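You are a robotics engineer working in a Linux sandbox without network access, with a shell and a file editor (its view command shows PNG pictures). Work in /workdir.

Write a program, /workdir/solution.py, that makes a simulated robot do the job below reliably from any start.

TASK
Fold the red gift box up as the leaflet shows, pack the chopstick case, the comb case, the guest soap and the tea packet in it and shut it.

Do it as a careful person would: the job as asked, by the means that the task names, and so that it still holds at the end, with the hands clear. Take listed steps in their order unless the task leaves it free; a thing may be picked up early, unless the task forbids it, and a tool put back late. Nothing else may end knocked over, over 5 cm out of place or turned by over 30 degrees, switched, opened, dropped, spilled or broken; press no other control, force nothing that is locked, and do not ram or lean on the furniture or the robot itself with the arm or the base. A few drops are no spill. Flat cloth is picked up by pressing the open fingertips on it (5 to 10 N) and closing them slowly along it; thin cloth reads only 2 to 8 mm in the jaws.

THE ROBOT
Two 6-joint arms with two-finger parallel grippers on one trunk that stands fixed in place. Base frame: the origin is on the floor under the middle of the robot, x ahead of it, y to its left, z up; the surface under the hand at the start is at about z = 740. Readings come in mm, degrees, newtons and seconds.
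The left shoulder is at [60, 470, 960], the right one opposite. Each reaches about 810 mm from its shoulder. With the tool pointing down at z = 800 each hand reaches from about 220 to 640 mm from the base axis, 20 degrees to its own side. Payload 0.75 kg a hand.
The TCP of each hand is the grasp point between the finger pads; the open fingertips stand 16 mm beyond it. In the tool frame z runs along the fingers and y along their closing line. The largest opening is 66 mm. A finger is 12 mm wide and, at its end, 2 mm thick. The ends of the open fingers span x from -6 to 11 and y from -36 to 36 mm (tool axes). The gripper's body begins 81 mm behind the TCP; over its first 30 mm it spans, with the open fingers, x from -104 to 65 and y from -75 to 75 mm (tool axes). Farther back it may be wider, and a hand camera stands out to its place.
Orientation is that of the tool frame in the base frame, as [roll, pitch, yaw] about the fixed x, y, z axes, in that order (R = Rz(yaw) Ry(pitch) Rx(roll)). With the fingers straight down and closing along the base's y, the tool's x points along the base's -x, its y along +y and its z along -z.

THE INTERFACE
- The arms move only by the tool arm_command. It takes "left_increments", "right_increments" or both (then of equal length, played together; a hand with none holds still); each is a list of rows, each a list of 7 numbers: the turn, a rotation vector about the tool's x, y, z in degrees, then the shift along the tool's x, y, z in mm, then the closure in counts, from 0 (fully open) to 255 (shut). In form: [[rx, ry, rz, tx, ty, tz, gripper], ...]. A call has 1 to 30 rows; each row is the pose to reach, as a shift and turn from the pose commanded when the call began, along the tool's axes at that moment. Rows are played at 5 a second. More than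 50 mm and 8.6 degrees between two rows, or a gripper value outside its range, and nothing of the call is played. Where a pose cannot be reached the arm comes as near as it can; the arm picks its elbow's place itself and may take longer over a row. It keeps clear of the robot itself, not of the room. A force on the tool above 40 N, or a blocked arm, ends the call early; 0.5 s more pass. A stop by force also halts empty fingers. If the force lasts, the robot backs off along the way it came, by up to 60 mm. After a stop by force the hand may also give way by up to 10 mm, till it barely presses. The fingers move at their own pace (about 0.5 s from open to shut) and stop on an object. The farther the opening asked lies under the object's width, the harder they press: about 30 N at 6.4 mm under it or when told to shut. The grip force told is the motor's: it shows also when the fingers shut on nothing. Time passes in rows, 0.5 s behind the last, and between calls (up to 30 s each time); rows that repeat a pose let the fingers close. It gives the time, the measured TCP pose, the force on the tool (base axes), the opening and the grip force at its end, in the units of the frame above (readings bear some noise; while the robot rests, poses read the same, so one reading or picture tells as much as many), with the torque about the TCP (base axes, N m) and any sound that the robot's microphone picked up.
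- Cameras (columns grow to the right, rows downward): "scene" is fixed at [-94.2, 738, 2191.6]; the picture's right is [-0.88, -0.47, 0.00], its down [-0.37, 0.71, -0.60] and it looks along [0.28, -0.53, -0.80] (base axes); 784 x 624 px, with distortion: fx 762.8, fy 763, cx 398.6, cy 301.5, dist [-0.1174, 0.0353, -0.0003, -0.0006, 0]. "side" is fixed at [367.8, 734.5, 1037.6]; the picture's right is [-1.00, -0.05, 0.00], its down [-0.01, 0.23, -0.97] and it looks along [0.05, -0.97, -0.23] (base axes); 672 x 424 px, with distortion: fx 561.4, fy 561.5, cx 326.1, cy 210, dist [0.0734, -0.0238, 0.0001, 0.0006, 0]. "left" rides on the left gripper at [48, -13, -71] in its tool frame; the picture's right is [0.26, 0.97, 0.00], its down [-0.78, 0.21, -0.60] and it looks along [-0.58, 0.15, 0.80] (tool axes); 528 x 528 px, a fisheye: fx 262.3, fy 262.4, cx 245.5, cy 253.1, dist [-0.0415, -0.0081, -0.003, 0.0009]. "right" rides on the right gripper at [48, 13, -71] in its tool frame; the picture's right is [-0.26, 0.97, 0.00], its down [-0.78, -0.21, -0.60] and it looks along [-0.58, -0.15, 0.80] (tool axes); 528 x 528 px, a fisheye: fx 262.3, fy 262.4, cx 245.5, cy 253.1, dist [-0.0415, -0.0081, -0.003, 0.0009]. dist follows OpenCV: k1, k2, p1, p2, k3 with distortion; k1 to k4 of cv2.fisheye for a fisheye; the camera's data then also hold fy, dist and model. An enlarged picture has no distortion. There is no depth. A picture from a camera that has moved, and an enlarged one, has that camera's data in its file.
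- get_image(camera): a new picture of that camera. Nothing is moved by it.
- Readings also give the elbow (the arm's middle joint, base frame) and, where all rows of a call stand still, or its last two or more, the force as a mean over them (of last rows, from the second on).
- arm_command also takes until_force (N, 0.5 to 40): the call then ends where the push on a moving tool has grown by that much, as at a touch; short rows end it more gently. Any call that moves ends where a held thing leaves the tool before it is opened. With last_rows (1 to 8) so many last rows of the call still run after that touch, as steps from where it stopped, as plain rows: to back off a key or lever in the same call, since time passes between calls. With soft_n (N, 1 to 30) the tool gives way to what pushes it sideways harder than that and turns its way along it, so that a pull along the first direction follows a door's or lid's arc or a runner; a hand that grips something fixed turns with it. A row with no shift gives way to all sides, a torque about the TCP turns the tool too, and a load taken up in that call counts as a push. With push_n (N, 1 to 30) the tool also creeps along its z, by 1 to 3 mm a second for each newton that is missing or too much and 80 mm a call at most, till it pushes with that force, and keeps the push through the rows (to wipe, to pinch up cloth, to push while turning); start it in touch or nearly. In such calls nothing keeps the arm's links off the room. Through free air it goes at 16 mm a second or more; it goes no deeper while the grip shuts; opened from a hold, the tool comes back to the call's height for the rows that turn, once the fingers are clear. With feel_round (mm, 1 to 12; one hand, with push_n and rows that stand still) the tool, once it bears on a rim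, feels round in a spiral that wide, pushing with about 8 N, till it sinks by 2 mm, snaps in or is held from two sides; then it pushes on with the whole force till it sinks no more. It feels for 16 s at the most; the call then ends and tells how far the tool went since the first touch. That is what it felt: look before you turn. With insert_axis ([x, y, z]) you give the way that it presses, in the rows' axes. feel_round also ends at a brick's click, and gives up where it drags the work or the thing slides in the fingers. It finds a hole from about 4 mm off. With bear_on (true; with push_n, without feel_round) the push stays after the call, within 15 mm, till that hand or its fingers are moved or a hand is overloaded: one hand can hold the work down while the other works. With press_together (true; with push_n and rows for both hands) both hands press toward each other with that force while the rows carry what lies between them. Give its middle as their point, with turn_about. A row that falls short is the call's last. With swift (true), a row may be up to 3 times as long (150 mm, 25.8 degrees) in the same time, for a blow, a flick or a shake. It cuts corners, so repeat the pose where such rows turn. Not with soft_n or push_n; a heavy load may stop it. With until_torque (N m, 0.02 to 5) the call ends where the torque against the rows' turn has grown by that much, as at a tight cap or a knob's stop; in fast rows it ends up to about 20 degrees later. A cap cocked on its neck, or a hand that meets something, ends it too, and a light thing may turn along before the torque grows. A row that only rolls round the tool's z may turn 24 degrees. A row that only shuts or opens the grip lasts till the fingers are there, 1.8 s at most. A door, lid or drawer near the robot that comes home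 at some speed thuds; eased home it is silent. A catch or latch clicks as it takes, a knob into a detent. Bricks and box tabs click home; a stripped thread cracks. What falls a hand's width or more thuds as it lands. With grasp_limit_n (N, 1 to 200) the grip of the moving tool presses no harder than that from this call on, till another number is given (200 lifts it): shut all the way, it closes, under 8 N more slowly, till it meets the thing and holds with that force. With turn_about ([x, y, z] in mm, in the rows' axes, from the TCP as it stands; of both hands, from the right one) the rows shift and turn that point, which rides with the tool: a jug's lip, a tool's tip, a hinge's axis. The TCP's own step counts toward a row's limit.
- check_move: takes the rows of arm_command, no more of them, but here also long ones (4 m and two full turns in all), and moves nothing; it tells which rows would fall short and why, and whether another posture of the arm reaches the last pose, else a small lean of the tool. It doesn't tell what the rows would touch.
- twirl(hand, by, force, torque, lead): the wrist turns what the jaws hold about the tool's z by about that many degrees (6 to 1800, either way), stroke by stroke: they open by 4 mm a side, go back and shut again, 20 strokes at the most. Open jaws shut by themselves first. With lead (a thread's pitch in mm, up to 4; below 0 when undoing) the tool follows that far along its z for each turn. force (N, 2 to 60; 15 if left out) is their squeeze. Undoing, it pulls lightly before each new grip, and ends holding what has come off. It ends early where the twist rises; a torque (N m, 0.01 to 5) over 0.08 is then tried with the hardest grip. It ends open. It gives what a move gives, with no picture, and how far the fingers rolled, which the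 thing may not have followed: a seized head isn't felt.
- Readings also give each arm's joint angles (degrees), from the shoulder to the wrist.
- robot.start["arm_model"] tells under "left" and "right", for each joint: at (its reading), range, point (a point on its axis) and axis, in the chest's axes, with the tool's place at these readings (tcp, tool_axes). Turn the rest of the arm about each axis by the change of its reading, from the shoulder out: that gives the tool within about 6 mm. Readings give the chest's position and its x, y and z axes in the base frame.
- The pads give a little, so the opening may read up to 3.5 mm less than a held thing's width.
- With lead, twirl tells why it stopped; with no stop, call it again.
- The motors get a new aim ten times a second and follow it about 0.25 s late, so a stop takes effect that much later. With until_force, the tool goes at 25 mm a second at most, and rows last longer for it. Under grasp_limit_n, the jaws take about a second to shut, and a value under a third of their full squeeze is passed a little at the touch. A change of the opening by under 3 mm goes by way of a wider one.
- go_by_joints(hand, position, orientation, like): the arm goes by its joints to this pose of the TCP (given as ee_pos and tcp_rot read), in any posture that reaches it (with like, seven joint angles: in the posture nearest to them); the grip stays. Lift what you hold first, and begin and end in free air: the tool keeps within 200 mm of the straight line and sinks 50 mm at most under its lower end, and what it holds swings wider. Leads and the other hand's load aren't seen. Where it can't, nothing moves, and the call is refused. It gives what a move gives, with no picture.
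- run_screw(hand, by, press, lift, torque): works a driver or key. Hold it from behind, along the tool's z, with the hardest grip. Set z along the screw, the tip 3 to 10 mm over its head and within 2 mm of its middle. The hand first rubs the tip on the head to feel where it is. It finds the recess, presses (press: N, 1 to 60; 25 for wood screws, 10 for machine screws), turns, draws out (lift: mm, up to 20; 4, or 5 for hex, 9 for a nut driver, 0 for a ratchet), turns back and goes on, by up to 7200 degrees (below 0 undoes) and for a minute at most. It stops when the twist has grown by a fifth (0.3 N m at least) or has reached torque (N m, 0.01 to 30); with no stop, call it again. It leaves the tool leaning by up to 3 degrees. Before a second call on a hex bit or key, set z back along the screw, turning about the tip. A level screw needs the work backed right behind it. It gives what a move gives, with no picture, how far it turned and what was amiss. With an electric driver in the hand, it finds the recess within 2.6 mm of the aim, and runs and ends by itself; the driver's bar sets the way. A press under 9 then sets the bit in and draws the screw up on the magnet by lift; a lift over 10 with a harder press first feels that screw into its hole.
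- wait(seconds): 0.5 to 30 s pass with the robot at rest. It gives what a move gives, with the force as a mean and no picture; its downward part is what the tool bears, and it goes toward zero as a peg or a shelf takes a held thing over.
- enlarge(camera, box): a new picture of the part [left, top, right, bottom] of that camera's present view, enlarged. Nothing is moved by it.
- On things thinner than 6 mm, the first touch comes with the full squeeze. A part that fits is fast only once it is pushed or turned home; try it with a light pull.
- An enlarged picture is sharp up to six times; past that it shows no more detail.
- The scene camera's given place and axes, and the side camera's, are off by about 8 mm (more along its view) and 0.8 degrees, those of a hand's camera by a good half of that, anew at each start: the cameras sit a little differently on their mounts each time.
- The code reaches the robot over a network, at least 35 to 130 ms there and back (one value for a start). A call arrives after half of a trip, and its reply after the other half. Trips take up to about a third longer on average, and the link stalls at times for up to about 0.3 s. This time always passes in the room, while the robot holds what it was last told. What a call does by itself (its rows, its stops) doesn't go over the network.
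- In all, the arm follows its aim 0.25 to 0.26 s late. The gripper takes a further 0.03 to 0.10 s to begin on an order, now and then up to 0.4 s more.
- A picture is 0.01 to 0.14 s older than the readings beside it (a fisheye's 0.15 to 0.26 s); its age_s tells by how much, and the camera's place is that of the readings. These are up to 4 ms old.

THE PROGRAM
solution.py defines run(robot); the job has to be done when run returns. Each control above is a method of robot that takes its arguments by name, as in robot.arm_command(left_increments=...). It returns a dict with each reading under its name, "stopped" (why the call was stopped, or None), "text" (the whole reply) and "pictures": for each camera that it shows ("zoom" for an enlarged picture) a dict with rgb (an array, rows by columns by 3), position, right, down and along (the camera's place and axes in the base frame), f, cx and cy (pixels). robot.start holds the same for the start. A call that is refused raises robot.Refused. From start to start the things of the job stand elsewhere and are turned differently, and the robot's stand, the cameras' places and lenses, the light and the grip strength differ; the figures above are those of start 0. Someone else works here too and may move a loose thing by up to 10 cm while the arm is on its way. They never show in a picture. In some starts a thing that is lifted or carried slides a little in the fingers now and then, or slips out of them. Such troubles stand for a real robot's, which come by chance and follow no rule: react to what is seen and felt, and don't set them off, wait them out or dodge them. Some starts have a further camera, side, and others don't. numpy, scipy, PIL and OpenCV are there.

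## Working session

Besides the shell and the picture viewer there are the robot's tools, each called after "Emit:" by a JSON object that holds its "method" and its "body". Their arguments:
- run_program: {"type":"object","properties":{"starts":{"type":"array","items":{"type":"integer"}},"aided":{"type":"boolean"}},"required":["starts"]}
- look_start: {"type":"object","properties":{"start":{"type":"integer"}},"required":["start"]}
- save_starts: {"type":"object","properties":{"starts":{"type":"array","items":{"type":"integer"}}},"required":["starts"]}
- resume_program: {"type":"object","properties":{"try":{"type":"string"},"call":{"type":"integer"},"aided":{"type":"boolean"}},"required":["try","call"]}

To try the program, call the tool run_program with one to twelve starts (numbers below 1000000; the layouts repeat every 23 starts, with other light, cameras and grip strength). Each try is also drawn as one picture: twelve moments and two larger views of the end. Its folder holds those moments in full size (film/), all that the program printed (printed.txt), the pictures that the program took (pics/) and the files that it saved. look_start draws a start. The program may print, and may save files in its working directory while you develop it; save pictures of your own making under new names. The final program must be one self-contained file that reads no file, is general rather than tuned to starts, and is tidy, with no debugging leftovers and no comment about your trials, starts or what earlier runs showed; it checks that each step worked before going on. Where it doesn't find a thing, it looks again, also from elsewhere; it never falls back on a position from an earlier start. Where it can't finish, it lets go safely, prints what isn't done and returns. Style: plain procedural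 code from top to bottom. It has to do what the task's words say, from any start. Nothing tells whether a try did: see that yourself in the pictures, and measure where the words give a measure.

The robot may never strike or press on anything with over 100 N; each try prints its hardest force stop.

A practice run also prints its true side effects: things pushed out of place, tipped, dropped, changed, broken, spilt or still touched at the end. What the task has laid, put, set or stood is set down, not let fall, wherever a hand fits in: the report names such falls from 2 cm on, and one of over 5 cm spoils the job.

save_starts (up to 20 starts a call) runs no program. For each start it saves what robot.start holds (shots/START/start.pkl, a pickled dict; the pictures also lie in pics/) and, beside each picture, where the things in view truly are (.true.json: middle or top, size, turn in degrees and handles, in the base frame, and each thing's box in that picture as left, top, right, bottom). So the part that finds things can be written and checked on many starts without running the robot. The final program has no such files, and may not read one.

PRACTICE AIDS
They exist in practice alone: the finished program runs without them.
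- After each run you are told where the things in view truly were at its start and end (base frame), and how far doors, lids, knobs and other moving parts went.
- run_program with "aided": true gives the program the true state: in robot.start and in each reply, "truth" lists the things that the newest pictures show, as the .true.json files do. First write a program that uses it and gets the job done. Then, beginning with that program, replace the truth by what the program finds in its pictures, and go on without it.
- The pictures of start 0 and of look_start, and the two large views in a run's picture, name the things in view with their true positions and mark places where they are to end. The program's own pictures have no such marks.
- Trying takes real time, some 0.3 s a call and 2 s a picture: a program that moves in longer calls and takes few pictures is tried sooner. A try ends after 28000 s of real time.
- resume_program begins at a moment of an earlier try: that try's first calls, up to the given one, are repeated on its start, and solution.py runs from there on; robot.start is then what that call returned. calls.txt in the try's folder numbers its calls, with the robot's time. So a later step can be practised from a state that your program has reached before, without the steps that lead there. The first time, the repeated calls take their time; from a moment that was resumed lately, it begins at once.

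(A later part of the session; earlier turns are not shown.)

```bash
cd /workdir; ls; wc -l src/*.py dev/*.py
```

```text
build.py
dev
dry.py
pics
runs
sheet.py
shots
solution.py
src
start0
    96 src/a_kin.py
   171 src/b_arm.py
   107 src/c_model.py
   124 src/d_cam.py
    46 src/e_calib.py
    45 src/g_hold.py
     5 dev/b1.py
    12 dev/b2.py
     9 dev/b3.py
     9 dev/b4.py
    14 dev/b5.py
    18 dev/base0.py
    42 dev/best.py
    83 dev/box.py
    41 dev/cam.py
    75 dev/devtools.py
    23 dev/e1.py
    36 dev/e2.py
    21 dev/e3.py
    62 dev/geo.py
    31 dev/kin.py
   589 dev/lib.py
    38 dev/m.py
    14 dev/mv.py
    13 dev/t1.py
    38 dev/t2.py
    26 dev/t3.py
    10 dev/t4.py
    21 dev/t5.py
     8 dev/t6.py
    11 dev/t7.py
    30 dev/x1.py
    30 dev/x1_grasp_pitch.py
    27 dev/x2.py
    34 dev/x3.py
    31 dev/x4.py
    31 dev/x4_fork.py
    22 dev/x5.py
    22 dev/x6.py
    65 dev/x7.py
  2130 total
```

```bash
cd /workdir; cat src/a_kin.py src/b_arm.py src/c_model.py
```

```text
import numpy as np
import cv2
from scipy.ndimage import map_coordinates
from scipy.optimize import least_squares
from scipy.spatial.transform import Rotation

# ---------------------------------------------------------------- geometry

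X, Y, Z = np.eye(3)
TABLE = 740.0
SIDE = {'left': 1, 'right': -1}
OTHER = {'left': 'right', 'right': 'left'}
TIP = np.array([3.1, 0.0, 16.0])
FLANGE = np.array([[0, 0, 1], [0, 1, 0], [-1, 0, 0.0]])
LINKS = np.array([[0, 0, 0], [59.55, 0, 300], [200, 0, 0], [100, 0, 0], [104.7, 0, 0], [95, 0, 0]])
LIMITS = np.array([[-175, 175], [-104, 70], [2, 178], [-175, 175], [-105, 126], [-175, 175.0]])


class Failed(Exception):
    """A step that could not be done."""


def vec(*values):
    return np.array(values, float)


def unit(v):
    return v / (np.linalg.norm(v) + 1e-12)


def rot(axis, degrees):
    a = np.radians(degrees)
    x, y, z = axis
    k = np.array([[0, -z, y], [z, 0, -x], [-y, x, 0.0]])
    return np.eye(3) + np.sin(a) * k + (1 - np.cos(a)) * k @ k


def turn(rotvec):
    return rot(unit(np.asarray(rotvec, float)), np.linalg.norm(rotvec))


def turn_vector(R):
    return Rotation.from_matrix(R).as_rotvec(degrees=True)


def tool(azimuth, tilt, spin):
    """Fingers down, spun about the vertical, then the wrist leaned by tilt toward the azimuth."""
    a = np.radians(azimuth)
    return rot((-np.sin(a), np.cos(a), 0), tilt) @ rot(Z, spin) @ np.diag([-1.0, 1, -1])


def drop(R):
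    """How far the lowest corner of the shut fingertips lies under their middle."""
    return 5 * abs(R[2, 0]) + 1.5 * abs(R[2, 1])


def chain(hand, q):
    """TCP place and axes, joint places and joint axes for joint angles q."""
    p, R, points, axes = vec(60, 470 * SIDE[hand], 960), np.eye(3), [], []
    for axis, angle, link in zip((Z, Y, Y, X, Y, X), q - vec(0, 0, 90, 0, 0, 0), LINKS):
        points.append(p)
        axes.append(R @ axis)
        R = R @ rot(axis, angle)
        p = p + R @ link
    return p, R @ FLANGE, np.array(points), np.array(axes)


def solve_joints(hand, p, R, near):
    """Joint angles that put the TCP at p with axes R, or None when out of reach."""
    w = p - 199.7 * R[:, 2] - vec(60, 470 * SIDE[hand], 960)
    upper, d = np.hypot(59.55, 300), np.linalg.norm(w)
    if d > upper + 299:
        return None
    bend = np.degrees(np.arctan2(300, 59.55))
    waist = np.degrees(np.arctan2(w[1], w[0]))
    shoulder = bend - np.degrees(np.arctan2(w[2], np.hypot(w[0], w[1]))
                                 + np.arccos((upper ** 2 + d * d - 9e4) / (2 * upper * d)))
    elbow = 270 - bend - np.degrees(np.arccos((upper ** 2 + 9e4 - d * d) / (600 * upper)))
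    M = (rot(Z, waist) @ rot(Y, shoulder + elbow - 90)).T @ R @ FLANGE.T
    a, b, c = np.degrees([np.arctan2(M[1, 0], -M[2, 0]), np.arccos(np.clip(M[0, 0], -1, 1)),
                          np.arctan2(M[0, 1], M[0, 2])])
    options = [vec(waist, shoulder, elbow, a, b, c),
               vec(waist, shoulder, elbow, a % 360 - 180, -b, c % 360 - 180)]
    return min(options, key=lambda q: np.abs(q - near)[3:5].sum())


def gravity_torque(hand, q):
    p, R, points, axes = chain(hand, q)
    masses = ((1, points[1] + 0.69 * (points[2] - points[1]), 0.79),
              (2, points[2] + 0.52 * (points[3] - points[2]), 0.32),
              (3, (points[3] + points[4]) / 2, 0.41), (5, p + R @ vec(-12, 0, -108), 0.81))
    torque = np.zeros(6)
    for last, centre, mass in masses:
        arm = (centre - points[:last + 1]) / 1000
        torque[:last + 1] += 9.81 * mass * (axes[:last + 1, 1] * arm[:, 0] - axes[:last + 1, 0] * arm[:, 1])
    return torque


# ---------------------------------------------------------------- moving the arms

STATE = {}
ARM = {}
OPEN, SHUT = 0, 255
GIVE = vec(0.15, 0.16, 0.13, 0.6, 0.35, 1.0)


def begin(robot):
    STATE.update(robot=robot, reply=robot.start)
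    for hand in SIDE:
        ARM[hand] = dict(offset=np.zeros(6), shift=np.zeros(3), mount=np.zeros(6), grip=OPEN,
                         band=vec(0.15, 0.82, 0.45, 0.27, 0.28, 0.3), sag=vec(0, 0.16, 0.11, 0.3, 0.3, 0),
                         heading=np.zeros(6), push=np.zeros(3), rests=[])
        ARM[hand]['aim'] = ARM[hand]['sent'] = read_joints(hand)


def read_joints(hand):
    reply, s = STATE['reply'], -SIDE[hand]
    coarse = np.array(reply[hand + '_joint angles'], float)[[0, 1, 3, 4, 5, 6]] * vec(s, 1, 1, s, 1, s)
    R = Rotation.from_euler('xyz', reply[hand + '_tcp_rot'], degrees=True).as_matrix()
    fine = solve_joints(hand, np.array(reply[hand + '_ee_pos'], float), R, coarse)
    return coarse if fine is None else np.clip(fine, coarse - 0.06, coarse + 0.06)


def tip_at(hand, q):
    """True place and axes of the fingertips for the joint readings q."""
    p, R = chain(hand, q + ARM[hand]['offset'])[:2]
    return p + R @ TIP + ARM[hand]['shift'], R


def tip(hand):
    return tip_at(hand, read_joints(hand))


def aim(hand):
    return tip_at(hand, ARM[hand]['aim'])


def joints_for(hand, p, R, near=None):
    """Joint readings at which the fingertips truly have that pose; None if there are none."""
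    arm = ARM[hand]
    near = vec(0, 0, 90, 0, 60, 0) if near is None else near + arm['offset']
    q = solve_joints(hand, p - R @ TIP - arm['shift'], R, near)
    if q is None:
        return None
    q = q - arm['offset']
    return q if np.all((q > LIMITS[:, 0] + 2) & (q < LIMITS[:, 1] - 1.5)) else None


def jump(hand, p, R):
    """Go by the joints, which also makes the commanded pose known."""
    q = solve_joints(hand, p, R, vec(0, 0, 90, 0, 60, 0))
    angles = Rotation.from_matrix(R).as_euler('xyz', degrees=True)
    STATE['reply'] = STATE['robot'].go_by_joints(hand=hand, position=p.tolist(), orientation=angles.tolist())
    ARM[hand].update(sent=q, aim=read_joints(hand), heading=np.zeros(6))


def plan(hand, poses, speed, count=None):
    """Joint rows along straight pieces through the poses (place, axes), at speed mm/s."""
    q = ARM[hand]['aim']
    p, R = tip_at(hand, q)
    knots, times = [(p, R)], [0.0]
    for p1, R1 in poses:
        R1 = R if R1 is None else R1
        seconds = max(np.linalg.norm(p1 - p) / min(speed, 150),
                      np.linalg.norm(turn_vector(R1 @ R.T)) / min(30, 0.6 * speed))
        p, R = np.asarray(p1, float), R1
        knots.append((p, R))
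        times.append(times[-1] + seconds + 1e-6)
    rows = []
    for t in np.linspace(0, times[-1], (count or int(np.ceil(times[-1] * 5))) + 1)[1:]:
        k = min(np.searchsorted(times, t) - 1, len(times) - 2)
        (p0, R0), (p1, R1) = knots[k], knots[k + 1]
        s = (t - times[k]) / (times[k + 1] - times[k])
        q = joints_for(hand, p0 + s * (p1 - p0), turn(s * turn_vector(R1 @ R0.T)) @ R0, q)
        if q is None:
            raise Failed('the %s hand cannot reach %s' % (hand, np.round(p1)))
        rows.append(q)
    return rows


def split_long_rows(commands):
    result = {hand: [] for hand in commands}
    last = {hand: ARM[hand]['sent'] for hand in commands}
    for row in zip(*commands.values()):
        pieces = 1
        for hand, q in zip(commands, row):
            (p0, R0), (p1, R1) = chain(hand, last[hand])[:2], chain(hand, q)[:2]
            size = max(np.linalg.norm(p1 - p0) / 46, np.linalg.norm(turn_vector(R1 @ R0.T)) / 8)
            pieces = max(pieces, int(np.ceil(size)))
        for hand, q in zip(commands, row):
            result[hand].extend(np.linspace(last[hand], q, pieces + 1)[1:])
            last[hand] = q
    return result


def play(rows, grips=None, pushes=None, **options):
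    """Play joint rows {hand: rows}, each joint led by its friction and held up against its sag."""
    count = max(len(r) for r in rows.values())
    commands = {}
    for hand, qs in rows.items():
        arm, commands[hand] = ARM[hand], []
        arm['grip'] = (grips or {}).get(hand, arm['grip'])
        forces = np.linspace(arm['push'], (pushes or {}).get(hand, arm['push']), count + 1)[1:]
        for q, arm['push'] in zip(list(qs) + [qs[-1]] * (count - len(qs)), forces):
            p, R, points, axes = chain(hand, q)
            load = np.cross(axes, p + R @ TIP - points) @ arm['push'] / 1000
            arm['heading'] = np.clip(arm['heading'] + (q - arm['aim']) / 0.04, -1, 1)
            arm['aim'] = q
            commands[hand].append(q + arm['heading'] * arm['band'] - arm['sag'] * gravity_torque(hand, q) + GIVE * load)
    commands = split_long_rows(commands)
    for first in range(0, len(commands[hand]), 30):
        increments = {}
        for hand in rows:
            p0, R0 = chain(hand, ARM[hand]['sent'])[:2]
            increments[hand + '_increments'] = [
                [*turn_vector(R0.T @ R).tolist(), *(R0.T @ (p - p0)).tolist(), int(ARM[hand]['grip'])]
                for p, R in (chain(hand, q)[:2] for q in commands[hand][first:first + 30])]
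            ARM[hand]['sent'] = commands[hand][first:first + 30][-1]
        STATE['reply'] = STATE['robot'].arm_command(**increments, **options)
        if STATE['reply']['stopped'] or 'out of reach' in STATE['reply']['text']:
            raise Failed('the arm was stopped: %s' % (STATE['reply']['stopped'] or 'out of reach'))


def move(hand, poses, speed=120, grip=None, push=None):
    play({hand: plan(hand, poses, speed)}, None if grip is None else {hand: grip},
         None if push is None else {hand: push})


def swing(hand, poses, grip=None):
    """Go through the poses with all joints turning evenly, which suits large turns of the wrist in free air."""
    rows = [ARM[hand]['aim']]
    for p, R in poses:
        q = joints_for(hand, p, R)
        if q is None:
            raise Failed('the %s hand cannot reach %s' % (hand, np.round(p)))
        count = max(np.abs(q - rows[-1]).max() / 7.5, np.linalg.norm(p - tip_at(hand, rows[-1])[0]) / 30)
        rows.extend(np.linspace(rows[-1], q, int(count) + 2)[1:])
    play({hand: rows[1:]}, None if grip is None else {hand: grip})


def move_both(paths, speed=120, grips=None):
    play({hand: plan(hand, poses, speed) for hand, poses in paths.items()}, grips)


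def move_together(paths, speed):
    """Both hands set out and arrive at the same time."""
    count = max(len(plan(hand, poses, speed)) for hand, poses in paths.items())
    play({hand: plan(hand, poses, speed, count) for hand, poses in paths.items()})


def set_grip(hand, grip, **options):
    play({hand: [ARM[hand]['aim']] * 2}, {hand: grip}, **options)


def note_rest(hand):
    """Learn the joints' friction and sag from where the arm has come to rest in free air."""
    arm, q = ARM[hand], read_joints(hand)
    arm['rests'].append((arm['sent'] - q, arm['heading'].copy(), gravity_torque(hand, q)))
    lag, heading, torque = (np.array(v) for v in zip(*arm['rests']))
    for j in (0, 1, 2, 4):
        A = np.vstack([np.stack([heading[:, j], -torque[:, j]], 1), [[0.7, 0], [0, 2.0]]])
        b = np.r_[lag[:, j], 0.7 * arm['band'][j], 2.0 * arm['sag'][j]]
        arm['band'][j], arm['sag'][j] = np.linalg.lstsq(A, b, rcond=None)[0]


def rest(seconds=0.5):
    STATE['reply'] = STATE['robot'].wait(seconds=seconds)


# ---------------------------------------------------------------- the box's shape
# Box axes: u from the front wall toward the lid, v to the left, w up; mm on the flat blank.

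CARD = 1.5


def mirrored(half):
    return half + [(u, -v) for u, v in half[::-1]]


def make_panels():
    """name: (parent, a point on the crease, the crease's axis, outline)"""
    ear = [(58, 98.5), (58, 145.8), (62.3, 150), (95.1, 150), (109.1, 125), (111.1, 98.5)]
    wing = [(114.9, 92.7), (116.4, 100.7), (119.7, 108), (126.2, 116.5), (134.7, 124.5), (146.7, 132),
            (161.2, 141.1), (200.3, 141.1), (217.8, 92.7)]
    panels = {
        'base': (None, (0, 0), X, mirrored([(-56, 100.5), (56, 100.5)])),
        'front': ('base', (-56, 0), Y,
                  mirrored([(-102, 0.01), (-103.5, 5.5), (-107, 9.5), (-112.6, 11), (-112.6, 98.5), (-56, 98.5)])),
        'back': ('base', (56, 0), -Y, mirrored([(56, 98.5), (113, 98.5)])),
        'lid': ('back', (113, 0), -Y, mirrored([(113, 92.7), (222, 92.7)])),
        'tuck': ('lid', (222, 0), -Y,
                 mirrored([(222, 88.1), (251.5, 88.1), (260, 86.4), (267, 81.7), (271.8, 74.5), (273.5, 66.1)]))}
    for side, s in SIDE.items():
        for name, parent, crease, outline in (
                ('front ear', 'front', 98.5, [(-u, v) for u, v in ear]),
                ('back ear', 'back', 98.5, ear),
                ('wing', 'lid', 92.7, wing),
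                ('outer', 'base', 100.5, [(-56.5, 100.5), (-56.5, 157.7), (56.5, 157.7), (56.5, 100.5)]),
                ('top', side + ' outer', 157.7, [(-53.6, 157.7), (-53.4, 162.5), (53.4, 162.5), (53.6, 157.7)]),
                ('inner', side + ' top', 162.5, [(-53.4, 162.5), (-50.6, 217.8), (50.6, 217.8), (53.4, 162.5)])):
            panels[side + ' ' + name] = (parent, (0, crease * s), X * s, [(u, v * s) for u, v in outline])
    return panels


def sample_rim(outline, step=4.0):
    """Points along an outline with their outward directions, and the ring of points between them."""
    a = np.array(outline, float)
    b = np.roll(a, -1, 0)
    sense = np.sign((a[:, 0] * b[:, 1] - a[:, 1] * b[:, 0]).sum())
    points, normals, ring = [], [], []
    for p, q in zip(a, b):
        n, d = max(1, round(np.linalg.norm(q - p) / step)), unit(q - p)
        for k in range(n):
            points.append([*(p + (q - p) * (k + 0.5) / n), 0])
            ring.append([*(p + (q - p) * k / n), 0])
            normals.append([sense * d[1], -sense * d[0], 0])
    return np.array(points), np.array(normals), np.array(ring)


def flat_outline():
    """The points of the panels' rims that border the table while the blank lies flat."""
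    points, normals = [], []
    for name, (p, d, _) in RIMS.items():
        free = np.ones(len(p), bool)
        for panel in PANELS.values():
            outline = np.array(panel[3], np.float32)
            free &= np.array([cv2.pointPolygonTest(outline, (u, v), True) < -1 for u, v, _ in p + 3.3 * d])
        if name.endswith('inner'):
            free &= ~((np.abs(np.abs(p[:, 0]) - 30) < 13) & (np.abs(p[:, 1]) > 216))
        points.append(p[free])
        normals.append(d[free])
    return np.vstack(points), np.vstack(normals)


PANELS = make_panels()
RIMS = {name: sample_rim(panel[3]) for name, panel in PANELS.items()}
FLAT_POINTS, FLAT_NORMALS = flat_outline()
BOX = {'x': 0.0, 'y': 0.0, 'yaw': 0.0}


def frames(box):
    """For each panel the turn and shift that carry its flat coordinates into the room."""
    result = {'base': (rot(Z, box['yaw']), vec(box['x'], box['y'], TABLE + CARD / 2))}
    for name, (parent, point, axis, _) in PANELS.items():
        if parent:
            (R, t), Q, p = result[parent], rot(axis, box.get(name, 0)), vec(*point, 0)
            result[name] = (R @ Q, t + R @ (p - Q @ p))
    return result


def at(u, v, w):
    """The room's point at box coordinates u, v and height w over the table."""
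    return vec(BOX['x'], BOX['y'], TABLE) + rot(Z, BOX['yaw']) @ vec(u, v, w)


def in_box(p):
    return rot(Z, -BOX['yaw']) @ (p - vec(BOX['x'], BOX['y'], TABLE))


def lean(azimuth, tilt, spin):
    """tool(), with the directions counted from the box's u."""
    return tool(azimuth + BOX['yaw'], tilt, spin + BOX['yaw'])


def on_panel(name, u, v, w, angle=None):
    """The room's point at a panel's flat coordinates, with its crease at that angle."""
    R, t = frames(BOX if angle is None else dict(BOX, **{name: angle}))[name]
    return R @ vec(u, v, w) + t


def on_wall(end, angle, r, v, off):
    """The point r up the back (end 1) or front wall (end -1) at that angle, off its outer face."""
    c, s = np.cos(np.radians(angle)), np.sin(np.radians(angle))
    return at(end * (56 + r * c + off * s), v, CARD / 2 + r * s - off * c)
```

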